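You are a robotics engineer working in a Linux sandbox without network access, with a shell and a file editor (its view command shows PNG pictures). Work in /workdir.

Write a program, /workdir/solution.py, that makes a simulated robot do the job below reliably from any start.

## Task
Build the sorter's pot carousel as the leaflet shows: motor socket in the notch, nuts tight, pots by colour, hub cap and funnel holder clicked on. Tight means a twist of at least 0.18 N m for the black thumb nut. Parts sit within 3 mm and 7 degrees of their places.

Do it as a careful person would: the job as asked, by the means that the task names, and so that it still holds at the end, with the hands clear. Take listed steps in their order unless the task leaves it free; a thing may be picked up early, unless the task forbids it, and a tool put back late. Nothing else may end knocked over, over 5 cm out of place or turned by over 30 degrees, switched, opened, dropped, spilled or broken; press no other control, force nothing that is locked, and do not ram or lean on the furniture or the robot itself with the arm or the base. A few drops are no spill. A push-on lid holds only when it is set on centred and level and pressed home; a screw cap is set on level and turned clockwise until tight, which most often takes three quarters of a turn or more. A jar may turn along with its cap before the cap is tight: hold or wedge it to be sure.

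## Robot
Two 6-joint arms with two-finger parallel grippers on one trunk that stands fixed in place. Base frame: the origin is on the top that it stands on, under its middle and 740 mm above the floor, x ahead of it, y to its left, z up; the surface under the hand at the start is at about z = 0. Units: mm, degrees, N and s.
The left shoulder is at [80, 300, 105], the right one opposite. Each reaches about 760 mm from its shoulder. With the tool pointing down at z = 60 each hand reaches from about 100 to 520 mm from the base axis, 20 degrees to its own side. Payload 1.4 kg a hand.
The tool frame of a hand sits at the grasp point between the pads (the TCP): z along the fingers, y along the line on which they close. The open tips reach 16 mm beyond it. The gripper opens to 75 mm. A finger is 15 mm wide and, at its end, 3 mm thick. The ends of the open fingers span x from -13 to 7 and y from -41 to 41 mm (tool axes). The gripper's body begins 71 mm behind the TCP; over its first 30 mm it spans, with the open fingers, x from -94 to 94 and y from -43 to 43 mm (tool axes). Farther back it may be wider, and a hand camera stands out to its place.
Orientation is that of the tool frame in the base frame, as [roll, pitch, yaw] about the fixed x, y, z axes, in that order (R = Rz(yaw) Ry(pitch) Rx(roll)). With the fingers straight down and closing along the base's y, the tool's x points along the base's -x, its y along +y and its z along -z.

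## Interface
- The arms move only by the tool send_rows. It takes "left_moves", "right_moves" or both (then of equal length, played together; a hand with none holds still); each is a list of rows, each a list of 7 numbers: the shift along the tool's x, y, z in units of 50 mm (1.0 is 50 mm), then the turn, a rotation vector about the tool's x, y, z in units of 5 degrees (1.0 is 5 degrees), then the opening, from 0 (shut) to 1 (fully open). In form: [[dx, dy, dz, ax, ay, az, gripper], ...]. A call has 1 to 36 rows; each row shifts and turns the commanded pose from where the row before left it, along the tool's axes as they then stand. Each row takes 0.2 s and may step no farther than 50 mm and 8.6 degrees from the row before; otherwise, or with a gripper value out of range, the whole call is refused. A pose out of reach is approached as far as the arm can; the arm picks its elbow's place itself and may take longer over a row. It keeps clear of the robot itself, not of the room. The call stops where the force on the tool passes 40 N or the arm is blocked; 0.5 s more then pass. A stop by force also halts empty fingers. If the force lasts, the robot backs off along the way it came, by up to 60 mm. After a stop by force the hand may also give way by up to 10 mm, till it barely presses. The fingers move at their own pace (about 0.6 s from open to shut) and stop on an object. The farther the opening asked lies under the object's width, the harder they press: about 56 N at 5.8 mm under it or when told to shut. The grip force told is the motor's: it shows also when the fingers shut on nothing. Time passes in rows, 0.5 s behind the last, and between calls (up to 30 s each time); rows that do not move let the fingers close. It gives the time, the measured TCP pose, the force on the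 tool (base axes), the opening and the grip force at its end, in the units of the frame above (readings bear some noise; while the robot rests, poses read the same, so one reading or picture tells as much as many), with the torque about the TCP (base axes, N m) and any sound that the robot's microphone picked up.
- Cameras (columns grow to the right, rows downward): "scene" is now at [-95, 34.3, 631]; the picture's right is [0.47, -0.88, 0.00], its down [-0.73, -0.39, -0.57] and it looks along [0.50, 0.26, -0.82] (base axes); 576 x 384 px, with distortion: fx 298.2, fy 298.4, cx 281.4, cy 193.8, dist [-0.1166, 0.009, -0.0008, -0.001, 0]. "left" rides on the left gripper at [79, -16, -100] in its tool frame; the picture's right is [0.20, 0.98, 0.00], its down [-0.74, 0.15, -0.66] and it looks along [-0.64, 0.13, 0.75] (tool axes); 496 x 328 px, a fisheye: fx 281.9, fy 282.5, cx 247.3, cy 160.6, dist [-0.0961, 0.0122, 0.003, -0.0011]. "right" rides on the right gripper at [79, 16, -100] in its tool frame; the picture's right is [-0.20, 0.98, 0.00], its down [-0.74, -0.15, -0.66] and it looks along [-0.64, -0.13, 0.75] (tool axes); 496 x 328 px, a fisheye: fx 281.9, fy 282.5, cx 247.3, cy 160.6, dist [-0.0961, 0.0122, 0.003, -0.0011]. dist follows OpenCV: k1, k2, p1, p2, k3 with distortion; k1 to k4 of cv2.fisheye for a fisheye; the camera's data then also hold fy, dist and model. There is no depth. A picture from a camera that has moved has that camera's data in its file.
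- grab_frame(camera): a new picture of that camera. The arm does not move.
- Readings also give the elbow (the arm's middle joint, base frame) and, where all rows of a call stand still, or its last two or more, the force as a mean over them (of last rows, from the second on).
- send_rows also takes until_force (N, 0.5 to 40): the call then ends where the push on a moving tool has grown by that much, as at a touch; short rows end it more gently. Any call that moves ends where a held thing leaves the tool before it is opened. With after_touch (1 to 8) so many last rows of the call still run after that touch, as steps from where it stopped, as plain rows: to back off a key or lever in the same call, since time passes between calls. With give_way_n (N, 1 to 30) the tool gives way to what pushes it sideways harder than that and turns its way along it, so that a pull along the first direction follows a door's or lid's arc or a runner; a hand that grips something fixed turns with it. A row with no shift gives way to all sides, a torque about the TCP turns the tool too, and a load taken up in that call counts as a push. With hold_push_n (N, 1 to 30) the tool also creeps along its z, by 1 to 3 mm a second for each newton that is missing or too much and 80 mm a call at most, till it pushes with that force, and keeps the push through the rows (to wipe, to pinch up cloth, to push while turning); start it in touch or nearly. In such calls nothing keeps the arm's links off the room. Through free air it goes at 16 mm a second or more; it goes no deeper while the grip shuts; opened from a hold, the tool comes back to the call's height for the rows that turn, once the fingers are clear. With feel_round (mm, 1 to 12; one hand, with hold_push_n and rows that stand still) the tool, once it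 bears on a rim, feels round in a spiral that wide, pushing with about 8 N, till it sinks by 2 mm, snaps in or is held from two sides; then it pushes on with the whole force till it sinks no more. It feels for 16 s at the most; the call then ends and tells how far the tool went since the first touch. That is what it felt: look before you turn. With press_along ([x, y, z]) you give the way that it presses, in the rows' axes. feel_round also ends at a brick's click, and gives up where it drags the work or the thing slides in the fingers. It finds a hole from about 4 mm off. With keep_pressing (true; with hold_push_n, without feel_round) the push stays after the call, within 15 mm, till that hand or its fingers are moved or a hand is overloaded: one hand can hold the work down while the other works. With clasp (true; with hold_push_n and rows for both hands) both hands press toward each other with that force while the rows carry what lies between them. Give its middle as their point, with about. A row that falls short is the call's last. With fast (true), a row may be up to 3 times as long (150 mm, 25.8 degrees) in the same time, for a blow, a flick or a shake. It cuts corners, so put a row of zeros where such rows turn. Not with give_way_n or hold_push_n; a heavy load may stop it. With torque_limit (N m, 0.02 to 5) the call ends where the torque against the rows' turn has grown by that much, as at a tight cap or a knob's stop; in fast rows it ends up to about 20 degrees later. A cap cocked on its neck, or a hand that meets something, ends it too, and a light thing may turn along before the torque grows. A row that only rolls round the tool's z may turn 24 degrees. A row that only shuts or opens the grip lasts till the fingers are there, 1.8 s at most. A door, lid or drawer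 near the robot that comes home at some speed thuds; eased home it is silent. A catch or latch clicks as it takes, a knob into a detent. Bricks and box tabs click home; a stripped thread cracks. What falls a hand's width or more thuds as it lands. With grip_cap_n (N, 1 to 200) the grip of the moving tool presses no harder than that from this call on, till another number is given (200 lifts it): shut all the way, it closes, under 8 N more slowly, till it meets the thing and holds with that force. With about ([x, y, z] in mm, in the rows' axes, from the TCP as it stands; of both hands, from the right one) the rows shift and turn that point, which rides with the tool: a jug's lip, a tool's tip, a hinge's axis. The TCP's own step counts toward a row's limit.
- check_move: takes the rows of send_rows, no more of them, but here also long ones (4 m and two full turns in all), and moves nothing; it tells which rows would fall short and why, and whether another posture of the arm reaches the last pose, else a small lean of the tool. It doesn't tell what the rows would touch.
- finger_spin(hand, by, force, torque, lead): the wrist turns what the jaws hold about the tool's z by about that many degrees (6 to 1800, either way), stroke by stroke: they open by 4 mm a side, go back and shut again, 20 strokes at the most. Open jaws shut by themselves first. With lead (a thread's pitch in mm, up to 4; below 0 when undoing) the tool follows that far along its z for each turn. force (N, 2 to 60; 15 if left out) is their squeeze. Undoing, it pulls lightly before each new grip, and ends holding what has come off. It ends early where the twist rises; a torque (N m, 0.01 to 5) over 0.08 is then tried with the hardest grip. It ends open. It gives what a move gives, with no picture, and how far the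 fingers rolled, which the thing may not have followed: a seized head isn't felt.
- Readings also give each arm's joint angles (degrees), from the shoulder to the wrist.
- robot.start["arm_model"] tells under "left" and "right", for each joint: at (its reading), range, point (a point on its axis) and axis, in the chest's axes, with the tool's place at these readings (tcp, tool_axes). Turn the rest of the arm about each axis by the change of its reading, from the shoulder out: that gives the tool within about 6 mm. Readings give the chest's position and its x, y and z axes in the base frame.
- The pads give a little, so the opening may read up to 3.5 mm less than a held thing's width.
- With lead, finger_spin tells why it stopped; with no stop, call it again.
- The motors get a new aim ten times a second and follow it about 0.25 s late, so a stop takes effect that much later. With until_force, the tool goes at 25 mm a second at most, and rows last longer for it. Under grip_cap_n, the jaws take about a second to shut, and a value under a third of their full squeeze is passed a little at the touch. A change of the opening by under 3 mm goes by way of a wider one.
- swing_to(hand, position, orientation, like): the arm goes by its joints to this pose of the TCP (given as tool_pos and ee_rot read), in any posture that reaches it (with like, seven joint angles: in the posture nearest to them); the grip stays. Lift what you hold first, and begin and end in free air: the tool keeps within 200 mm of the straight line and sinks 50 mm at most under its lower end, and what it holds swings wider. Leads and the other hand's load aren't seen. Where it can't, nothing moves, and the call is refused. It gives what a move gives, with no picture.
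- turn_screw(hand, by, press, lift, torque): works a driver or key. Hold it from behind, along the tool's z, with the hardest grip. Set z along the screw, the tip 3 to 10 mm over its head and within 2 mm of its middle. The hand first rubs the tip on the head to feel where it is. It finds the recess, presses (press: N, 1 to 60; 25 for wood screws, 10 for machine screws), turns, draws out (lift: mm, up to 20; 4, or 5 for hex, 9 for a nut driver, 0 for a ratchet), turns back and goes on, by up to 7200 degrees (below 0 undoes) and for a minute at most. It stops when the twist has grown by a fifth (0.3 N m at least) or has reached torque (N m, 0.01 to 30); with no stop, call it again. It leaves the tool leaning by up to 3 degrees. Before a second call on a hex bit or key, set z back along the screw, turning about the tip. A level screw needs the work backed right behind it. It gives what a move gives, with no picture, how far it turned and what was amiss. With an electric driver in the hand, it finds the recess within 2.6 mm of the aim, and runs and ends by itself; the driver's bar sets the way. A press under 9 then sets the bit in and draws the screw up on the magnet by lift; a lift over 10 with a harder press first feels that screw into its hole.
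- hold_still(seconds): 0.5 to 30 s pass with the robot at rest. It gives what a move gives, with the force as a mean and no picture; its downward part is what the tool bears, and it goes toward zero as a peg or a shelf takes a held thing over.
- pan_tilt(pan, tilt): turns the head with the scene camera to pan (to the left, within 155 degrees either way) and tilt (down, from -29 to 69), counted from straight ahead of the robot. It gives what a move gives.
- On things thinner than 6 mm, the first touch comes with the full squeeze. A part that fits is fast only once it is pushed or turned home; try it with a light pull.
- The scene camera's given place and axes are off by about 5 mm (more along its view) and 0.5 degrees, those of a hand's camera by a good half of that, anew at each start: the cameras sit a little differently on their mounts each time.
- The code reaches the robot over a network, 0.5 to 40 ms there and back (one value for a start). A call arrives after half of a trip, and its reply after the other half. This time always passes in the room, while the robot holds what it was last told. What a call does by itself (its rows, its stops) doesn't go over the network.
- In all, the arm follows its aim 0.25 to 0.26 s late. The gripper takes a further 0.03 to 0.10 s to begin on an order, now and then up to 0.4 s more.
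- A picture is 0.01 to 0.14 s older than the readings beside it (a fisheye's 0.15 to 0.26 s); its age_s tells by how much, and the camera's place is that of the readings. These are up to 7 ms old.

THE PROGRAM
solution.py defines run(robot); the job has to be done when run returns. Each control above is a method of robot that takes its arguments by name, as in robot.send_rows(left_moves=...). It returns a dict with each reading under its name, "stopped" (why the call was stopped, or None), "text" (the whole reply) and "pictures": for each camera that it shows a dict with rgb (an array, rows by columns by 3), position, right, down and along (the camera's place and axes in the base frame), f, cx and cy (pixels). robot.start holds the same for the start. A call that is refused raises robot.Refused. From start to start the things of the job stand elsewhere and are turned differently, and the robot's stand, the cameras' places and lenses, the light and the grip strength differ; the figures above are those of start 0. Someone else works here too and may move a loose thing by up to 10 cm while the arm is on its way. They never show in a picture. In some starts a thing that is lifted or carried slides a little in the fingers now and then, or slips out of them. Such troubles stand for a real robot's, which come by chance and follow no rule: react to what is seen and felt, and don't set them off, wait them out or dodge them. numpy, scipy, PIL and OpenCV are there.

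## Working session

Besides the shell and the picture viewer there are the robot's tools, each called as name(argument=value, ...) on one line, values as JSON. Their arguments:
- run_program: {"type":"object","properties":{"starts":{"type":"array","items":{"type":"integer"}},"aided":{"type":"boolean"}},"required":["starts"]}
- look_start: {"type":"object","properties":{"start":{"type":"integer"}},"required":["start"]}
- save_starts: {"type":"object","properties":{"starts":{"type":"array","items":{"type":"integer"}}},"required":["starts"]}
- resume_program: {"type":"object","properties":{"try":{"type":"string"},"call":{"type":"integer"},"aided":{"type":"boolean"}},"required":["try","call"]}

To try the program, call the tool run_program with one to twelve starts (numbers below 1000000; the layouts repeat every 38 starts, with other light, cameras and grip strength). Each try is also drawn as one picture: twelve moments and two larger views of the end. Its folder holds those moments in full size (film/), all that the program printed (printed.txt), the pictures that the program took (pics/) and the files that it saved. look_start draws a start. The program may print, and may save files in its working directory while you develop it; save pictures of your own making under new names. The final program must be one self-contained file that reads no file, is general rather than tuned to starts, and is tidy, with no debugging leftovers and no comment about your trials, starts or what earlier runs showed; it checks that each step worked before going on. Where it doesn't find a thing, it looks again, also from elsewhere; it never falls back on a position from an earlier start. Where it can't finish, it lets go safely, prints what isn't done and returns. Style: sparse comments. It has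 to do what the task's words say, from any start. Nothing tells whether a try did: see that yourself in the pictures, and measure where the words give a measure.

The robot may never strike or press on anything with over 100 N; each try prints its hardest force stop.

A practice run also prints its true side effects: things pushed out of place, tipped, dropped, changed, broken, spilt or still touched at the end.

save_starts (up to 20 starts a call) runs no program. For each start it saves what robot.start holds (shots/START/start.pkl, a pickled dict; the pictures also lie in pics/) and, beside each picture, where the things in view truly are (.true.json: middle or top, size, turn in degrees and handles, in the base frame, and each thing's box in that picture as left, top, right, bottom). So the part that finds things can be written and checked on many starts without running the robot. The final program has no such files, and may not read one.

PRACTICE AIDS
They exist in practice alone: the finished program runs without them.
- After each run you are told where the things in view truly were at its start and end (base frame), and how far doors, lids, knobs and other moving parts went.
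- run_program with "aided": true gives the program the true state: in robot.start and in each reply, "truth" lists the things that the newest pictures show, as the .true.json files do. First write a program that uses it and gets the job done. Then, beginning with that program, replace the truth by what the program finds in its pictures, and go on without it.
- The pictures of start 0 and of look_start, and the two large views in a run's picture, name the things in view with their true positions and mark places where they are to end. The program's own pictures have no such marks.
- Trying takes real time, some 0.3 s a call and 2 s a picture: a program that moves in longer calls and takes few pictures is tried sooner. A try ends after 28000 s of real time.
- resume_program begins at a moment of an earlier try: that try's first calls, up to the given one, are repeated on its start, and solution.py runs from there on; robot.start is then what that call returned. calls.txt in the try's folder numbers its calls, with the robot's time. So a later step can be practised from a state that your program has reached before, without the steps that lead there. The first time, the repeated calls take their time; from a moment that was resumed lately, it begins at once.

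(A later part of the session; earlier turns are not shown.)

```bash
cd /workdir && cat prog/30_view.py prog/40_world.py
```

```text
# ---------------------------------------------------------------- pictures

HUES = {'teal': (178, 22, 0.15, 0.4), 'orange': (20, 12, 0.45, 0.75), 'red': (356, 14, 0.35, 0.65), 'yellow': (47, 12, 0.45, 0.75),
        'green': (125, 30, 0.2, 0.5), 'blue': (222, 18, 0.4, 0.7), 'brass': (44, 14, 0.2, 0.85)}


def sample(image, uv):
    flat = uv.reshape(-1, 1, 2) if uv.ndim == 2 else uv.reshape(-1, uv.shape[-2], 2)
    if flat.size == 0:
        return np.zeros(uv.shape[:-1] + image.shape[2:])
    out = cv2.remap(image, flat.astype(np.float32), None, cv2.INTER_LINEAR, borderMode=cv2.BORDER_REPLICATE)
    return out.reshape(uv.shape[:-1] + image.shape[2:])


def cast(scene, rays):
    """Distance, paint, normal and number of the first shape that each ray meets; all in the camera's axes."""
    dist, normal = np.full(len(rays), 1e4), np.zeros((len(rays), 3))
    paint, which = np.zeros(len(rays), int), np.full(len(rays), -1)
    for k, (shape, T) in enumerate(scene):
        d, face = shape.cast(-T[:3, 3] @ T[:3, :3], rays @ T[:3, :3])
        hit = np.flatnonzero(d < dist)
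        dist[hit], paint[hit], which[hit] = d[hit], shape.paint[face[hit]], k
        normal[hit] = shape.normal[face[hit]] @ T[:3, :3].T
    return dist, paint, normal, which


class View:
    def __init__(self, camera, data):
        self.camera, self.rgb = camera, np.ascontiguousarray(data['rgb'])
        self.h, self.w = self.rgb.shape[:2]
        self.f = np.array([data['f'], data.get('fy', data['f'])], float)
        self.c = np.array([data['cx'], data['cy']], float)
        self.dist, self.fisheye = np.array(data.get('dist', np.zeros(5)), float), data.get('model') == 'fisheye'
        u, _, vt = np.linalg.svd(np.array([data['right'], data['down'], data['along']], float).T)
        self.told = frame(u @ vt, data['position'])
        rgb = cv2.GaussianBlur(self.rgb.astype(np.float32), (0, 0), 0.6)
        self.img = rgb / max(np.percentile(rgb.max(2), 80), 20).astype(np.float32)
        y = self.img @ np.float32([0.3, 0.5, 0.2])
        self.tone = np.dstack([y, (self.img[..., 0] - y) * 0.9, (self.img[..., 2] - y) * 0.9])
        self.hsv = cv2.cvtColor(self.img + np.float32(0.02), cv2.COLOR_RGB2HSV)
        self.open = np.ones((self.h, self.w), np.float32)
        if self.fisheye:
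            self.open[norm(np.dstack(np.mgrid[:self.h, :self.w][::-1]) - self.c, axis=2) > 262] = 0
        self.keys = {}

    def pixels(self, P):
        """Pixels of points in the camera's axes."""
        x, y, z, k = P[..., 0], P[..., 1], P[..., 2], self.dist
        if self.fisheye:
            r = np.hypot(x, y) + 1e-9
            t = np.arctan2(r, z)
            s = np.minimum(t, 1.45) ** 2
            g = t * (1 + s * (k[0] + s * (k[1] + s * (k[2] + s * k[3])))) / r
            return np.stack([x * g, y * g], -1) * self.f + self.c
        x, y = x / np.maximum(z, 1.0), y / np.maximum(z, 1.0)
        s = np.minimum(x * x + y * y, 3.0)
        g = 1 + s * (k[0] + s * (k[1] + s * k[4]))
        return np.stack([x * g + 2 * k[2] * x * y + k[3] * (s + 2 * x * x),
                         y * g + 2 * k[3] * x * y + k[2] * (s + 2 * y * y)], -1) * self.f + self.c

    def rays(self, uv):
        target = (np.asarray(uv, float) - self.c) / self.f
        v = target.copy()
        for _ in range(8):
            r = norm(v, axis=-1, keepdims=True) + 1e-9
            d = np.concatenate([v / r * np.sin(r), np.cos(r)] if self.fisheye else [v, np.ones_like(r)], -1)
            v = v + 1.15 * (target - (self.pixels(d) - self.c) / self.f)
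        return unit(d)

    def shows(self, uv, rim=3):
        inside = np.all((uv > rim) & (uv < (self.w - 1 - rim, self.h - 1 - rim)), -1)
        return inside & (sample(self.open, np.clip(uv, -9, 999)) > 0.9)

    def key(self, paint):
        """How much each pixel looks like the paint, 0 to 1; None for a paint with no colour of its own."""
        if paint not in self.keys:
            h, s, v = np.moveaxis(self.hsv, 2, 0)
            key = None
            if paint in HUES:
                hue, width, pale, full = HUES[paint]
                key = ramp(np.abs(wrap(h - hue)), 1.3 * width, 0.7 * width) * ramp(s, pale, full)
            elif paint == 'black':
                key = ramp(v, 0.55, 0.35) * ramp(s * v, 0.2, 0.12)
            elif paint == 'dark':
                key = ramp(v, 0.85, 0.25)
            self.keys[paint] = None if key is None else key.astype(np.float32)
        return self.keys[paint]

    def outline(self, shape, T, others=(), most=300):
        """Points on the edges of a shape that should show here: place, direction, and the paints to either side."""
        eye = inv(T)[:3, 3]
        front = shape.facing(eye)[shape.sides]
        e = np.flatnonzero((front[:, 0] != front[:, 1]) | (shape.sharp & front[:, 0]))
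        A, B = shape.ends[e, 0], shape.ends[e, 1]
        mid = (A + B) / 2 - eye
        run = np.r_[0, np.cumsum(norm(np.cross(B - A, mid), axis=1) / (mid * mid).sum(1) * self.f[0])]
        at = np.arange(0.7, run[-1], np.clip(run[-1] / most / 3, 1.5, 12))
        k = np.searchsorted(run, at) - 1
        P, along = A[k] + (B - A)[k] * ((at - run[k]) / np.diff(run)[k])[:, None], unit(B - A)[k]
        C = apply(T, P)
        ok = self.shows(self.pixels(C)) & (C[:, 2] > 10)
        P, C, along = P[ok], C[ok], along[ok]
        ray = unit(C)
        across = unit(np.cross(ray, along @ T[:3, :3].T)) / self.f[0]
        dist, paint, normal, _ = cast([(shape, T), *others], np.vstack([ray + across * s for s in (-0.03, 0.03, -1.2, 1.2)]))
        dist, paint, normal = dist.reshape(4, -1) - norm(C, axis=1), paint.reshape(4, -1), normal.reshape(4, -1, 3)
        ok = (np.abs(dist[:2].min(0)) < 1.2) & (dist[2:].min(0) > -12) & ((paint[0] != paint[1]) | (paint[2] == paint[3]))
        for a, b in ((0, 1), (2, 3)):
            ok &= (paint[a] != paint[b]) | ((normal[a] * normal[b]).sum(1) < 0.8)
        ok = np.flatnonzero(ok)
        ok = ok[::max(1, round(len(ok) / most))]
        return P[ok], along[ok], paint[2:].T[ok]

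    def traces(self, T, P, along):
        """Pixels of edge points, the edges' normals, and the slopes along these with a twist of the shape."""
        C = apply(T, P)
        uv = self.pixels(C)
        D = np.stack([(self.pixels(C + 0.01 * T[:3, k]) - uv) / 0.01 for k in range(3)], 2)
        n = unit(np.einsum('nij,nj->ni', D, along))[:, ::-1] * (-1, 1)
        g = np.einsum('ni,nij->nj', n, D)
        return uv, n, np.c_[g, np.radians(np.cross(P, g))]

    def contrasts(self, paints):
        """For each coloured paint on just one side of edge points: its key, those points, and that side."""
        for p in np.unique(paints):
            side = (paints[:, 0] == p).astype(float) - (paints[:, 1] == p)
            if self.key(PAINTS[p]) is not None and side.any():
                yield self.key(PAINTS[p]), side != 0, side[side != 0]

    def match(self, uv, n, paints, sigma):
        """Offsets along the normals to the likeliest edges, their strengths, and which of them have a colour."""
        reach = int(2.5 * sigma) + 2
        s = np.arange(-2 * reach - 6, 2 * reach + 7) / 2
        line, beside = uv[:, None] + s[:, None] * n[:, None], n[:, None, ::-1] * (-1, 1)
        tone = sum(sample(self.tone, line + beside * k) for k in (-1.0, 0.0, 1.0)) / 3
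        power = norm(tone[:, 8:-4] - tone[:, 4:-8], axis=2)
        gate, keyed = np.zeros(power.shape), np.zeros(len(n), bool)
        for key, m, side in self.contrasts(paints):
            k = sample(key, line[m])
            change = (k[:, 1:-11] + k[:, 3:-9] - k[:, 9:-3] - k[:, 11:-1]) / 2 * side[:, None]
            gate[m], keyed = np.maximum(gate[m], ramp(change, 0.05, 0.4)), keyed | m
        gate[~keyed] = 1
        peak = (power[:, 1:-1] >= power[:, :-2]) & (power[:, 1:-1] > power[:, 2:]) & self.shows(line[:, 7:-7], 1)
        value = (power / (power + 0.1) * gate * ramp(power, 0.015, 0.04))[:, 1:-1] * peak
        i, k = np.arange(len(n)), np.argmax(value * np.exp(-0.5 * (s[7:-7] / (sigma + 1)) ** 2), 1)
        a, b, c = power[i, k], power[i, k + 1], power[i, k + 2]
        return s[k + 7] + 0.25 * np.clip((c - a) / (2 * b - a - c + 1e-6), -1, 1), value[i, k], keyed

    def best_shifts(self, uv, n, paints, spread, count):
        """Shifts in the picture, within a covariance, that lay the edge points on the most contrast."""
        reach = min(3 * np.sqrt(np.diag(spread).max()) + 2, 90)
        step = max(1.0, reach / 18)
        grid = np.dstack(np.meshgrid(*[np.arange(-reach, reach + 0.1, step)] * 2))
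        few = slice(None, None, max(1, len(uv) // 130))
        spots, n, paints = grid.reshape(-1, 1, 2) + uv[few], n[few], paints[few]
        gap = n * max(1.5, step)

        def change(image, m):
            image = cv2.GaussianBlur(image, (0, 0), 0.6 * step)
            return sample(image, spots[:, m] - gap[m]) - sample(image, spots[:, m] + gap[m])

        power = norm(change(self.tone, slice(None)), axis=2)
        value = 0.3 * power / (power + 0.15)
        for key, m, side in self.contrasts(paints):
            value[:, m] += change(key, m) * side
        value = (value * self.shows(spots)).mean(1).reshape(grid.shape[:2])
        value = (value - np.median(value)) * np.exp(-0.06 * ((grid @ inv(spread + np.eye(2))) * grid).sum(2))
        peaks = value >= cv2.dilate(value, np.ones((5, 5)))
        return grid[peaks][np.argsort(-value[peaks])[:count]]

    def refine(self, shape, T, prior, others=(), only=None):
        """Fits a shape's pose to the edges, from a guess with a covariance; None if too little of it shows."""
        def edges(y):
            P, along, paints = self.outline(shape, T @ twist(y), others)
            m = slice(None) if only is None else only(P, paints)
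            return P[m], along[m], paints[m]

        first = edges(np.zeros(6))
        if len(first[0]) < 12:
            return None
        uv, n, J = self.traces(T, *first[:2])
        sigma, starts, centre = np.sqrt(((J @ prior) * J).sum(1).mean()), [np.zeros(6)], first[0].mean(0)
        if sigma > 2.5:
            at = self.pixels(apply(T, centre))
            D = np.array([self.pixels(apply(T @ twist(0.01 * e), centre)) - at for e in np.eye(6)]).T / 0.01
            gain = prior @ D.T @ inv(D @ prior @ D.T + 0.1 * np.eye(2))
            starts = [gain @ s for s in self.best_shifts(uv, n, first[2], D @ prior @ D.T, 2)]
            sigma = np.sqrt(((J @ (prior - gain @ D @ prior)) * J).sum(1).mean() + (sigma / 6) ** 2)
        fits = [Fit(self, T, y, prior, edges, np.clip(sigma, 1.2, 7)) for y in starts]
        return max(fits, key=lambda fit: fit.score - 0.004 * fit.surprise)


class Fit:
    """A pose T in the camera's axes, the information that the picture gives on it, and how well the edges agree."""

    def __init__(self, view, T, y, prior, edges, sigma):
        self.T, self.score, self.surprise, self.count = T, 0.0, 0.0, 0
        for k, s in enumerate(np.r_[np.geomspace(sigma, 1.0, 3 + int(sigma)), 0.8, 0.8]):
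            if k % 3 == 0:
                P, along, paints = edges(y)
                if len(P) < 12:
                    return
            uv, n, J = view.traces(T @ twist(y), P, along)
            d, strength, keyed = view.match(uv, n, paints, s)
            w = strength * np.where(keyed, 1, 0.5) / (1 + (d / (0.7 * s)) ** 2) / (0.9 * s) ** 2
            J = np.c_[J, (paints[:, 1] == 0).astype(float) - (paints[:, 0] == 0)]
            H, b = J.T @ (J * w[:, None]), J.T @ (d * w)
            swell = H[:6, 6] / (H[6, 6] + 0.3 ** -2)
            H, b = H[:6, :6] - np.outer(swell, H[6, :6]), b[:6] - swell * b[6]
            step = np.linalg.solve(np.eye(6) + prior @ H, prior @ b - y)
            y = y + step
        hit = ramp(np.abs(d), 1.8, 0.8) * ramp(strength, 0.08, 0.3)
        self.T, self.H, self.b, self.count = T @ twist(y), H, b - H @ step, len(P)
        self.score = np.average(hit, weights=np.where(keyed, 1, 0.3))
        self.surprise = y @ np.linalg.solve(prior + 1e-6 * np.eye(6), y)


# ---------------------------------------------------------------- the estimate of arms, cameras and parts

PLAY = np.array([0.15, 0.13, 0.13, 0.17, 0.17, 0.22])
OFFSETS = np.array([0.6, 0.7, 0.7, 2.5, 2.0, 2.8])
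FLEX = np.array([0, 0.04, 0.03, 0.55, 0.45, 0])


class Trouble(Exception):
    pass


class Node:
    """A pose T from a parent (a node, a hand or None for the room), and six numbers of the state that correct it."""

    def __init__(self, index, name=None, kind=None):
        self.at, self.name, self.kind = slice(index, index + 6), name, kind
        self.parent = self.T = None
        self.done = False


class World:
    """One Kalman filter: per arm the joints' offsets, flex and play; then the cameras' and the parts' poses."""

    def __init__(self):
        self.arm = {'left': 0, 'right': 18}
        self.cameras = {name: Node(36 + 6 * k) for k, name in enumerate([*SIDE, 'scene'])}
        self.feet = {'left': Node(54), 'right': Node(60)}
        self.parts = {name: Node(66 + 6 * k, name, kind) for k, (name, kind) in enumerate(KINDS.items())}
        self.x = np.zeros(66 + 6 * len(KINDS))
        self.P = np.zeros((len(self.x),) * 2)
        self.q, self.opening = {}, {}
        for hand, k in self.arm.items():
            self.x[k + 6:k + 12] = FLEX
            self.P[k:k + 18, k:k + 18] = np.diag(np.r_[OFFSETS, 0.4 * FLEX, PLAY] ** 2)
            self.put(self.feet[hand], shift(60, 300 * SIDE[hand], 0), (10, 8, 5, 0.4, 0.4, 0.01))
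            self.x[self.feet[hand].at] = 0, 0, 0, 0, -0.95, 0
            self.put(self.cameras[hand], camera_mount(hand), (1.7, 1.7, 3.3, 0.2, 0.2, 0.2), hand)
        self.put(self.cameras['scene'], np.eye(4), (3.5, 3.5, 7, 0.4, 0.4, 0.4))

    def known(self):
        return [part for part in self.parts.values() if part.T is not None]

    def held(self, hand):
        return next((part for part in self.known() if part.parent == hand), None)

    def put(self, node, T, sigma, parent=None):
        node.T, node.parent = T, parent
        self.x[node.at] = self.P[node.at] = self.P[:, node.at] = 0
        self.loosen(node, sigma)

    def loosen(self, node, sigma):
        """Adds doubt about a node's pose, along and about its parent's axes."""
        R = np.kron(np.eye(2), node.T[:3, :3])
        self.P[node.at, node.at] += R.T @ np.diag(np.square(sigma)) @ R

    def renewed(self, hand, q):
        """The state's slice for an arm's play, and the share of it that is new once the arm has moved to q."""
        moved = np.abs(q - self.q.get(hand, q))
        fresh = np.minimum(0.5 * np.minimum(np.maximum(moved - 0.08, 0) / 0.6, 1) + moved.max() / 40, 1)
        return slice(self.arm[hand] + 12, self.arm[hand] + 18), fresh

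    def read(self, hand, q, opening):
        play, fresh = self.renewed(hand, q)
        keep = np.sqrt(1 - fresh)
        self.x[play] *= keep
        self.P[play] *= keep[:, None]
        self.P[:, play] *= keep
        self.P[play, play] += np.diag(fresh * PLAY ** 2)
        self.q[hand], self.opening[hand] = q, opening

    def errors(self, hand, q):
        """The matrix that gives true minus read joint angles from the state."""
        part, E = self.held(hand), np.zeros((6, len(self.x)))
        torque = gravity(hand, q, part.kind.mass if part else 0.0)
        E[:, self.arm[hand]:self.arm[hand] + 18] = np.c_[np.eye(6), np.diag(torque), np.eye(6)]
        return E

    def true_joints(self, hand, q=None):
        q = self.q[hand] if q is None else q
        return q + self.errors(hand, q) @ self.x

    def joints(self, hand, T):
        """The readings at which the tool will truly be at T."""
        q, x = ik(hand, inv(self.root(hand)) @ T), self.x.copy()
        if np.isnan(q).any():
            raise Trouble('a pose is out of reach')
        guess = q - self.errors(hand, q) @ x
        play, fresh = self.renewed(hand, guess)
        x[play] *= np.sqrt(1 - fresh)
        return q - self.errors(hand, guess) @ x

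    def root(self, hand):
        return self.pose(self.feet[hand]) @ inv(self.feet[hand].T)

    def link(self, node):
        """A node's pose in the room, and its twist for a change of the state."""
        if node is None:
            return np.eye(4), np.zeros((6, len(self.x)))
        if isinstance(node, str):
            E, root = self.errors(node, self.q[node]), self.root(node)
            q = self.q[node] + E @ self.x
            return root @ fk(node, q), self.link(self.feet[node])[1] + adjoint(root) @ jacobian(node, q, 0) @ E
        T, B = self.link(node.parent)
        T = T @ node.T @ twist(self.x[node.at])
        B[:, node.at] += adjoint(T)
        return T, B

    def pose(self, node):
        if isinstance(node, str):
            return self.root(node) @ fk(node, self.true_joints(node))
        return np.eye(4) if node is None else self.pose(node.parent) @ node.T @ twist(self.x[node.at])

    def between(self, a, b):
        """The pose of b from a, and its twist in b's axes for a change of the state."""
        (A, Ba), (B, Bb) = self.link(a), self.link(b)
        return inv(A) @ B, adjoint(inv(B)) @ (Bb - Ba)

    def attach(self, node, parent):
        T, B = self.between(parent, node)
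        self.P[node.at] = B @ self.P
        self.P[:, node.at] = self.P @ B.T
        node.T, node.parent, self.x[node.at] = T, parent, 0

    def update(self, a, b, T, H, push=np.zeros(6)):
        """Takes in that b lies at T from a, with the information H."""
        before = self.x.copy()
        for _ in range(3):
            now, B = self.between(a, b)
            PB = self.P @ B.T
            gain = PB @ inv(np.eye(6) + H @ B @ PB)
            self.x = before + gain @ (H @ (untwist(inv(now) @ T) + B @ (self.x - before)) + push)
        self.P -= gain @ H @ PB.T
        self.P = (self.P + self.P.T) / 2

    def tie(self, a, b, T, sigma):
        """Takes in that b lies at T from a, with these doubts along and about a's axes."""
        R = np.kron(np.eye(2), T[:3, :3])
        self.update(a, b, T, R.T @ np.diag(1 / np.square(sigma)) @ R)

    def camera(self, view):
        node = self.cameras[view.camera]
        if view.camera == 'scene':
            node.T = view.told
        return node

    def scene(self, view, without=()):
        """The shapes that may hide things in a view, in its camera's axes."""
        back = inv(self.pose(self.camera(view)))
        shapes = [(part.kind.shape, back @ self.pose(part)) for part in self.known()
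                  if part not in without and part.name != 'leaflet' and 'tray' not in part.name]
        if view.camera in SIDE:
            tool, half = back @ self.pose(view.camera), self.opening[view.camera] / 2
            shapes += [(PALM, tool)] + [(FINGERS[s], tool @ shift(0, s * half, 0)) for s in FINGERS]
        return shapes

    def take_in(self, view, node, fit, doubt):
        soften = inv(np.eye(6) + fit.H @ np.diag(np.square(doubt)))
        self.update(self.camera(view), node, fit.T, soften @ fit.H, soften @ fit.b)

    def see(self, view, part, stray=(0, 0, 0, 0, 0, 0), least=0.6):
        """Corrects the estimate by a part's edges, if they show within the stray of where they should."""
        T, B = self.between(self.camera(view), part)
        R = np.kron(np.eye(2), part.T[:3, :3])
        doubt = np.array([2, 2, 2, 1, 1, 1] if part.kind.rough else [0.15, 0.15, 0.15, 0.15, 0.15, 0.15])
        prior = B @ self.P @ B.T + R.T @ np.diag(np.square(stray)) @ R + np.diag(doubt ** 2)
        fit = view.refine(part.kind.shape, T, prior, self.scene(view, [part]))
        if fit is None or fit.score < least or fit.surprise > 30:
            return None
        self.loosen(part, stray)
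        self.take_in(view, part, fit, doubt)
        return fit

    def see_fingers(self, view):
        """Finds the camera's true place on the hand from the outline of the open fingers."""
        hand, half = view.camera, self.opening[view.camera] / 2
        pair = Shape([(FINGERS[s].faces.reshape(-1, 4, 4, 3) + (0, s * half, 0), FINGERS[s].paint.reshape(-1, 4))
                      for s in FINGERS])
        T, B = self.between(self.cameras[hand], hand)
        doubt = np.array([0.25, 0.15, 0.25, 0.2, 0.2, 0.2])
        fit = view.refine(pair, T, B @ self.P @ B.T + np.diag(doubt ** 2),
                          only=lambda P, paints: (paints.min(1) == 0) & (P[:, 2] > -34))
        if fit is None or fit.score < 0.7:
            return False
        self.take_in(view, hand, fit, doubt)
        return True
```

```bash
cd /workdir && cat prog/50_plan.py prog/60_arm.py
```

```text
# ---------------------------------------------------------------- clearance and paths

def finger_balls():
    rows = np.array([(-72, 3, -85, 3, 27), (-38, 7, -54.5, 2.7, 18), (-11, 7, -30, 1, 7), (4, 7, -16, 0, 4.3), (16, 7, -7, 0, 3)])
    balls = []
    for z in (14.5, 10, 4, -3, -11, -20, -30, -42, -55, -67):
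        front, back, inner, outer = (np.interp(z, rows[:, 0], rows[:, k]) for k in range(1, 5))
        r = (outer - inner) / 2
        balls += [(x, inner + r, z, r) for x in np.linspace(back + r, front - r, 3 if z > 12 else 4 if z > 0 else 5)]
    return np.array(balls)


def solid_balls(solids):
    balls = []
    for *centre, hx, hy, hz, corner in solids:
        r = min(hx, hy, hz, 8)
        axes = [np.linspace(r - h, h - r, 1 + int(np.ceil(2 * (h - r) / 13))) for h in (hx, hy, hz)]
        P = np.stack(np.meshgrid(*axes), -1).reshape(-1, 3)
        if corner:
            P[:, :2] *= np.minimum(1, (hx - r) / (norm(P[:, :2], axis=1, keepdims=True) + 1e-9))
        balls.append(np.c_[P + centre, np.full(len(P), r)])
    return np.vstack(balls)


FINGER_BALLS = finger_balls()
LINK_BALLS = {4: [(0, 0, 0, 46), (-35, 0, 0, 42), (30, 0, 0, 38)], 3: [(0, 0, 0, 48)],
              2: [(0, 0, 0, 52), (-45, 0, 45, 48), (-60, 0, 110, 38), (-60, 0, 175, 38)],
              1: [(0, 0, z, 42) for z in (70, 130, 195)]}
FIXED = [drum(42, 0, 800, -20, 0), drum(58, 0, 45, -20, 0), box(700, 800, -2000, 2000, 0, 900)]
FIXED += [s for y in (-300, 300) for s in (drum(47, 0, 150, 60, y), box(22, 98, y - 102, y + 102, 0, 8))]
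UPPER_ARM = [0, 0, 132, 32, 40, 150, 20]
TYPICAL = np.array([0, 20, 95, 55, 90, 0.0])
PARKED = np.array([-40, -25, 85, 80, 90, 0.0])


def hand_balls(hand, opening):
    s, finger = SIDE[hand], FINGER_BALLS + (0, opening / 2, 0, 0)
    body = [(x, y, -83, 14) for x in (-80, -56, -32, -9) for y in (-31, 0, 31)]
    body += [(-44, 0, -122, 40), (-80, 0, -105, 20), (80, -16 * s, -108, 20), (45, -12 * s, -118, 9), (15, -8 * s, -122, 9)]
    return np.vstack([finger, finger * (1, -1, 1, 1), body])


def arm_balls(frames):
    balls = [(apply(frames[k], np.array(b, float)[:, :3]), np.array(b)[:, 3]) for k, b in LINK_BALLS.items()]
    return np.concatenate([b[0] for b in balls], -2), np.concatenate([b[1] for b in balls])


def box_distance(Q, solids):
    """Signed distance of points, given from the solids' middles in their axes."""
    corner = solids[..., 6]
    x, y, z = (np.abs(Q[..., k]) - solids[..., 3 + k] for k in range(3))
    x, y = x + corner, y + corner
    flat = np.sqrt(np.maximum(x, 0) ** 2 + np.maximum(y, 0) ** 2) + np.minimum(np.maximum(x, y), 0) - corner
    return np.sqrt(np.maximum(flat, 0) ** 2 + np.maximum(z, 0) ** 2) + np.minimum(np.maximum(flat, z), 0)


class Room:
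    """What one arm has to keep clear of, as things stand now."""

    def __init__(self, world, hand, without=()):
        self.world, self.hand, self.root = world, hand, world.root(hand)
        self.offset = world.true_joints(hand, TYPICAL) - TYPICAL
        things = [(np.eye(4), np.array(FIXED, float))]
        things += [(world.pose(p), p.kind.solids) for p in world.known() if p not in without and p.parent != hand]
        self.solids = np.vstack([s for _, s in things]).astype(np.float32)
        self.back = np.array([inv(T @ shift(*s[:3])) for T, solids in things for s in solids], np.float32)
        other = 'left' if hand == 'right' else 'right'
        frames = [world.root(other) @ T for T in chain(other, world.true_joints(other))]
        P, r = arm_balls(frames)
        grip = np.array([(-10, 0, -10, 45), (-35, 0, -70, 75), (70, 0, -108, 38)], float)
        self.other = np.vstack([np.c_[P, r], np.c_[apply(frames[6], grip[:, :3]), grip[:, 3]]])

    def joints(self, T):
        return ik(self.hand, inv(self.root) @ T) - self.offset

    def tool(self, q):
        return self.root @ fk(self.hand, q + self.offset)

    def distance(self, P, among=slice(None), within=60):
        """Distance of points P[group, point] to the nearest solid, where that lies within so many mm."""
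        P, back, solids = P.astype(np.float32), self.back[among], self.solids[among]
        middle = P.mean(1)
        near = box_distance(np.einsum('mij,nj->nmi', back[:, :3, :3], middle) + back[:, :3, 3], solids)
        i, m = np.nonzero(near < norm(P - middle[:, None], axis=2).max(1)[:, None] + within)
        out = np.full(P.shape[:2], 200, np.float32)
        if len(i):
            d = box_distance(apply(back[m], P[i]), solids[m, None])
            starts = np.flatnonzero(np.diff(i, prepend=-1))
            out[i[starts]] = np.minimum.reduceat(d, starts)
        return out

    def clearance(self, q, opening, load=None):
        """The least gaps, at these joint angles, of the finger tips and of all else; load is balls in the tool's axes."""
        frames = [self.root @ T for T in chain(self.hand, np.atleast_2d(q) + self.offset)]
        balls = hand_balls(self.hand, opening)
        tips = balls[:, 2] > 0
        if load is not None:
            balls, tips = np.vstack([balls, load]), np.r_[tips, np.ones(len(load), bool)]
        P = apply(frames[6], balls[:, :3])
        own = box_distance(apply(inv(frames[1]), P) - UPPER_ARM[:3], np.array(UPPER_ARM)) - 8
        gap = np.minimum(np.minimum(self.distance(P), P[..., 2]), own) - balls[:, 3]
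        A, r = arm_balls(frames)
        arm = np.minimum(self.distance(A, slice(len(FIXED), None), 80), A[..., 2]) - r
        arm[:, :-3] = np.minimum(arm[:, :-3], self.distance(A[:, :-3], slice(len(FIXED)), 80) - r[:-3])
        A, r = np.concatenate([A, P[:, ::3]], 1), np.r_[r, balls[::3, 3] + 10]
        other = (norm(A[:, :, None] - self.other[:, :3], axis=3) - self.other[:, 3]).min(2) - r - 15
        return gap[:, tips].min(1), np.min([gap[:, ~tips].min(1), arm.min(1), other.min(1)], 0)

    def path(self, start, goal, opening, load=None, margin=22.0):
        """Joint waypoints that keep a margin, which shrinks near the two ends to what these have."""
        ends = np.array([start, goal])
        tips, gaps = self.tool(ends)[:, :3, 3], np.min(self.clearance(ends, opening, load), 0) - 1.5
        rng = np.random.default_rng(0)

        def free(a, b):
            q = a + (b - a) * np.linspace(0, 1, 2 + int(np.abs((b - a) * (1, 1, 1, 0.6, 0.5, 0.4)).max() / 1.5))[:, None]
            for part in (q[2::5], q):
                if len(part):
                    away = norm(self.tool(part)[:, None, :3, 3] - tips, axis=2)
                    need = np.minimum((gaps + 0.22 * np.maximum(away - 8, 0)).min(1), margin)
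                    if np.any(np.min(self.clearance(part, opening, load), 0) < need):
                        return False
            return True

        def lifted(q):
            if rng.random() < 0.5:
                back = shift(0, 0, rng.uniform(20, 110)) @ self.tool(q) @ shift(0, 0, -rng.uniform(0, 50))
                if slack(self.joints(back)) > 2:
                    return self.joints(back)
            step = rng.uniform((-8, -35, -30, -25, -12, -20), (8, 3, 15, 25, 12, 20)) * rng.uniform(0.2, 1.5)
            return np.clip(q + step, LOW + 3, HIGH - 3)

        if free(start, goal):
            return [goal]
        trees = [[[start]], [[goal]]]
        for k in range(500):
            mine, theirs = trees[k % 2], trees[1 - k % 2]
            branch = mine[rng.integers(len(mine)) if k > 40 else 0]
            q = lifted(branch[-1])
            if k > 60 and k % 3 == 0:
                q = q + (theirs[0][0] - q) * rng.uniform(0, 1, 6) * (1, 0, 0, 0, 1, 1)
            if free(branch[-1], q):
                mine.append(branch + [q])
                for twig in sorted(theirs, key=lambda t: norm(t[-1] - q))[:3]:
                    if free(q, twig[-1]):
                        way = (mine[-1] + twig[::-1])[::-1 if k % 2 else 1]
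                        for i in range(len(way) - 2, 0, -1):
                            if free(way[i - 1], way[i + 1]):
                                del way[i]
                        return way[1:]
        return None


def strain(q):
    """A cost for postures near a joint's limit, a stretched elbow or a wrist over the shoulder."""
    ease = np.minimum(q - LOW, HIGH - q)
    cost = (np.maximum(9 - ease, 0) ** 2).sum(-1) / 40 + np.maximum(45 - q[..., 2], 0) ** 2 / 400
    cost = cost + (np.maximum(np.abs(q[..., 4] - 90) - 20, 0) / 25) ** 2 + (q[..., 5] / 200) ** 2 + (q[..., 0] / 200) ** 2
    return np.where((slack(q) > 2.5) & (np.abs(q[..., 4] - 90) < 72), cost, np.inf)


def squeeze(tips, rest):
    """A cost for narrow gaps at the finger tips and elsewhere."""
    cost = np.maximum(4 - tips, 0) ** 2 / 12 + np.maximum(14 - rest, 0) ** 2 / 40
    return np.where((tips > 0.2) & (rest > 1.5), cost, np.inf)


# ---------------------------------------------------------------- grasps and their sequence

SEATS = {'motor': shift(0, 0, 21), 'plate': shift(0, 0, 61), 'first nut': shift(50, 0, 67), 'second nut': shift(-50, 0, 67),
         'turntable': shift(0, 0, 87), 'cap': shift(0, 0, 109),
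         **{f'{c} pot': rz(a) @ shift(59, 0, 91) for c, a in COLOURS.items()},
         'holder': shift(112, 0, 171), 'funnel': shift(59, 0, 145.4)}
GATES = {'motor': [13.4], 'plate': [57, 26, 12.4], 'nut': [6.5], 'turntable': [31, 20], 'cap': [9], 'pot': [7.2],
         'holder': [15.3], 'funnel': [32]}
SPREAD = 16


def sort_of(part):
    return part.name.split()[-1]


class Grasps:
    """All grasps of a part; those that its symmetry makes alike share a family."""

    def __init__(self, part):
        self.part, period = part, 360 // (part.kind.turns or 24)
        rows = [(grip, azimuth, lean) for grip in part.kind.grips for azimuth in grip.azimuths for lean in grip.leans]
        self.grip, self.lean = [row[0] for row in rows], np.array([row[2] for row in rows], float)
        self.pose = np.array([grip.pose(azimuth, lean) for grip, azimuth, lean in rows])
        self.cost = np.minimum(np.abs(self.lean) / 24, 2) ** 2 + np.array([grip.cost for grip in self.grip])
        keys = [(part.kind.grips.index(grip), azimuth % period, lean) for grip, azimuth, lean in rows]
        self.family = np.unique(keys, axis=0, return_inverse=True)[1].ravel()
        self.opening = np.array([min(grip.width + SPREAD, 75) for grip in self.grip])

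    def costs(self, room, T, rise, check=True):
        """The cost of each grasp with the part at T, and at rise mm over it."""
        tool = T[..., None, :, :] @ self.pose
        q = [room.joints(P) for P in (tool, shift(0, 0, rise) @ tool, tool @ shift(0, 0, -22))]
        cost = strain(q[0]) + 0.3 * strain(q[1]) + 0.1 * strain(q[2]) + self.cost
        cost = np.where(tool[..., 2, 2] < -0.2, cost, np.inf)
        for k in range(3 if check else 0):
            for opening in np.unique(self.opening):
                ok = np.isfinite(cost) & (self.opening == opening)
                if ok.any():
                    cost[ok] += squeeze(*room.clearance(q[k][ok], opening)) * (1 if k == 0 else 0.3)
        return cost

    def best(self, cost):
        """The least cost in each family."""
        order = np.argsort(self.family, kind='stable')
        return np.minimum.reduceat(cost[..., order], np.flatnonzero(np.diff(self.family[order], prepend=-1)), -1)


def resting(kind, T, floor):
    """The pose T, raised or lowered till the part touches the floor."""
    return shift(0, 0, floor - apply(T, kind.shape.points)[..., 2].min(-1)) @ T


def floor_at(world, p):
    trays = [world.pose(t) for t in world.known() if 'tray' in t.name]
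    return 4.0 if any(np.all(np.abs(apply(inv(T), np.r_[p[:2], 0])[:2]) < (138, 143)) for T in trays) else 0.0


def staging(world, room, part):
    """Poses to put a part down in on its way, the poses that it then rests in, and what each costs."""
    kind, ys = part.kind, [world.pose(p)[1, 3] for p in world.known() if 'tray' in p.name or p.name == 'base']
    walls = (room.solids[:, 5] != 2) | (room.solids[:, 3] < 100)
    grid = np.mgrid[110:471:10, min(ys) - 120:max(ys) + 120:10].reshape(2, -1).T
    gap = room.distance(np.c_[grid, np.full(len(grid), 8.0)][:, None], walls, 150)[:, 0]
    spots, poses = [], []
    for k in np.argsort(np.abs(grid[:, 1]) / 15 - np.minimum(gap, kind.shape.radius + 25)):
        if gap[k] > kind.shape.points[:, 1].max() + 8 and len(spots) < 22 and all(norm(grid[k] - s) > 50 for s in spots):
            spots.append(grid[k])
    for p in spots:
        for yaw in range(0, 360 // (kind.turns or 24), 15):
            T = resting(kind, shift(*p, 0) @ rz(yaw) @ shift(*-kind.shape.middle), floor_at(world, p))
            poses.append((T, T, 3.0 if part.name == 'funnel' else 0.0))
        if part.name == 'funnel' and tilt(world.pose(part)) > 30:
            for yaw in range(0, 360, 20):
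                lying, tipped = (resting(kind, shift(*p, 0) @ rz(yaw) @ ry(a) @ shift(0, 0, -23), floor_at(world, p))
                                 for a in (68, 100))
                poses += [(lying, lying, 1.0), (tipped, lying, 4.0)]
    if not poses:
        raise Trouble(f'there is no room to put the {part.name} down')
    put, get, extra = (np.array(column) for column in zip(*poses))
    balls = solid_balls(kind.solids)
    gap = (room.distance(apply(put, balls[:, :3]), walls) - balls[:, 3]).min(1)
    return put, get, np.where(gap > 5, extra + np.maximum(20 - gap, 0) / 8, np.inf)


def next_leg(world, part, goal, barred=()):
    """The hand, the grasp and the pose to bring the part to next: the goal, or a stop on the way to it."""
    grasps, now, rise = Grasps(part), world.pose(part), GATES[sort_of(part)][0] + 6
    rooms = [Room(world, hand, [part]) for hand in SIDE]
    for room in rooms:
        room.other = room.other + (0, 0, 1e4, 0)
    pick = np.array([grasps.costs(room, now, 20) for room in rooms])
    for hand, tool in barred:
        alike = norm((now @ grasps.pose - tool)[:, :3, :3], axis=(1, 2)) < 0.3
        pick[list(SIDE).index(hand), alike] += 8
    first = grasps.best(pick)
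    last = grasps.best(np.array([grasps.costs(room, goal, rise) for room in rooms]))
    total, stop = first + last, None
    if total.min() > 5:
        put, get, extra = staging(world, rooms[0], part)
        down, up = (np.stack([grasps.best(grasps.costs(room, T, 20, False)) for room in rooms], 1) for T in (put, get))
        checked = set()
        while True:
            one = (up + last).min((1, 2)) + extra + 5
            onward = (down + one[:, None, None]).min(0)
            two = (up + onward).min((1, 2)) + extra + 5
            ways = first + down + np.minimum(one, two)[:, None, None]
            k = int(np.argmin(ways.min((1, 2))))
            if ways[k].min() >= total.min():
                break
            todo = {k}
            if two[k] < one[k]:
                family = np.unravel_index(np.argmin(up[k] + onward), onward.shape)
                todo.add(int(np.argmin(down[:, family[0], family[1]] + one)))
            if todo <= checked:
                total, stop = ways[k], put[k]
                break
            for k in todo - checked:
                down[k], up[k] = ([grasps.best(grasps.costs(room, T[k], 20)) for room in rooms] for T in (put, get))
            checked |= todo
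    if not np.isfinite(total.min()):
        raise Trouble(f'no grasp brings the {part.name} to its place')
    h, family = np.unravel_index(np.argmin(total), total.shape)
    k = int(np.argmin(np.where(grasps.family == family, pick[h], np.inf)))
    return list(SIDE)[h], grasps.grip[k], grasps.pose[k], stop, total.min()


# ---------------------------------------------------------------- moving a soft arm

STIFFNESS = np.radians([80, 80, 80, 10, 10, 10])
FRICTION = np.array([0.3, 0.5, 0.6, 0.5, 0.35, 0.5])
ROCKING = (2.0, 2.0, -1.7, -1.7, 1.3, 1.3, -1.0, -1.0, 0.7, 0)


def take_readings(world, reply):
    for hand in SIDE:
        q = np.delete(reply[f'{hand}_joint angles'], 2)
        p = fk(hand, q)[:3, 3]
        J = jacobian(hand, q, p)[:3]
        finer = J.T @ np.linalg.solve(J @ J.T + 2 * np.eye(3), reply[f'{hand}_tool_pos'] - p)
        world.read(hand, q + finer, reply[f'{hand}_opening'])


class Arm:
    """Keeps track of the commanded joint angles (aim), and of how far they have to lead the read ones (sag)."""

    def __init__(self, robot, world, hand):
        self.robot, self.world, self.hand = robot, world, hand
        self.aim, self.bias, self.opening, self.adrift = self.q, np.zeros(6), 75.0, True
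        self.reply = robot.start

    @property
    def q(self):
        return self.world.q[self.hand]

    def sag(self, q):
        part = self.world.held(self.hand)
        return self.bias - (gravity(self.hand, q, part.kind.mass if part else 0) - gravity(self.hand, q, 0)) / STIFFNESS

    def note(self, reply):
        self.reply = reply
        take_readings(self.world, reply)

    def send(self, aims, rest=0, **options):
        """One row to each aim, or more where the step is long. Tells whether all rows ran."""
        poses, last = [fk(self.hand, self.aim)], self.aim
        for aim in np.clip([*aims, *[aims[-1] if len(aims) else last] * rest], LOW + 0.3, HIGH - 0.3):
            step = untwist(inv(poses[-1]) @ fk(self.hand, aim))
            n = 1 + int(max(norm(step[:3]) / 46, norm(step[3:]) / 8))
            poses += list(fk(self.hand, np.linspace(last, aim, n + 1)[1:]))
            last = aim
        rows = [[*(untwist(inv(A) @ B) / (50, 50, 50, 5, 5, 5)).tolist(), self.opening / 75] for A, B in zip(poses, poses[1:])]
        for k in range(0, len(rows), 36):
            self.note(self.robot.send_rows(**{f'{self.hand}_moves': rows[k:k + 36]}, **options))
            if self.reply['stopped'] or 'short' in self.reply['text']:
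                self.aim, self.adrift = self.q + self.sag(self.q), True
                return False
        self.aim = last
        return True

    def glide(self, waypoints, pace=1.0):
        """Aims that take the joints through the waypoints, with a lead for sag and friction."""
        aims, last = [], self.q
        for q in waypoints:
            poses = fk(self.hand, np.linspace(last, q, 9))
            steps = np.array([untwist(D) for D in inv(poses[:-1]) @ poses[1:]])
            n = 1 + int(8 * max(norm(steps[:, :3], axis=1).max() / 30, norm(steps[:, 3:], axis=1).max() / 5.3) / pace)
            t, lead = np.linspace(0, 1, n + 1)[1:, None], 0.8 * FRICTION * np.clip((q - last) / 0.4, -1, 1)
            aims += [p + self.sag(p) + lead for p in last + (q - last) * (t - 0.07 * np.sin(2 * np.pi * t))]
            last = q
        return aims

    def miss(self, q):
        """The TCP's shift from where it is at these readings."""
        return fk(self.hand, self.q)[:3, 3] - fk(self.hand, q)[:3, 3]

    def settle(self, way, pace=1.0, tolerance=1.5, tries=3):
        """Goes along the waypoints, then rocks the joints ever less so that friction leaves them at the last one."""
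        aims, q = self.glide(way, pace), way[-1]
        for _ in range(tries):
            aims += [q + self.sag(q) + k * FRICTION * (1, 1, -1, 1, -1, 1) for k in ROCKING]
            if not self.send(aims, rest=1):
                return False
            aims, self.bias = [], self.bias + np.clip(q - self.q, -1, 1) * np.where(np.abs(q - self.q) > 0.3, 0.8, 0.4)
            if norm(self.miss(q) * (1, 1, 0.5)) < tolerance:
                break
        return True

    def pushing(self, q, point, force, torque=(0, 0, 0)):
        """The aim that makes a point of the tool bear on something with this force and torque at the readings q."""
        J = jacobian(self.hand, q, point)
        return q + self.sag(q) + (np.degrees(J[:3]).T @ force / 1000 + J[3:].T @ torque) / STIFFNESS

    def grip(self, opening):
        self.opening = opening
        return self.send([], rest=2)

    def swing(self, aim):
        """Sets the aim outright, which makes it known again."""
        T = fk(self.hand, aim)
        try:
            self.note(self.robot.swing_to(hand=self.hand, position=T[:3, 3].tolist(), like=np.insert(aim, 2, 0).tolist(),
                                          orientation=Rotation.from_matrix(T[:3, :3]).as_euler('xyz', degrees=True).tolist()))
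        except self.robot.Refused:
            return False
        self.adrift = bool(self.reply['stopped'])
        self.aim = self.q + self.sag(self.q) if self.adrift else aim
        return not self.adrift
```

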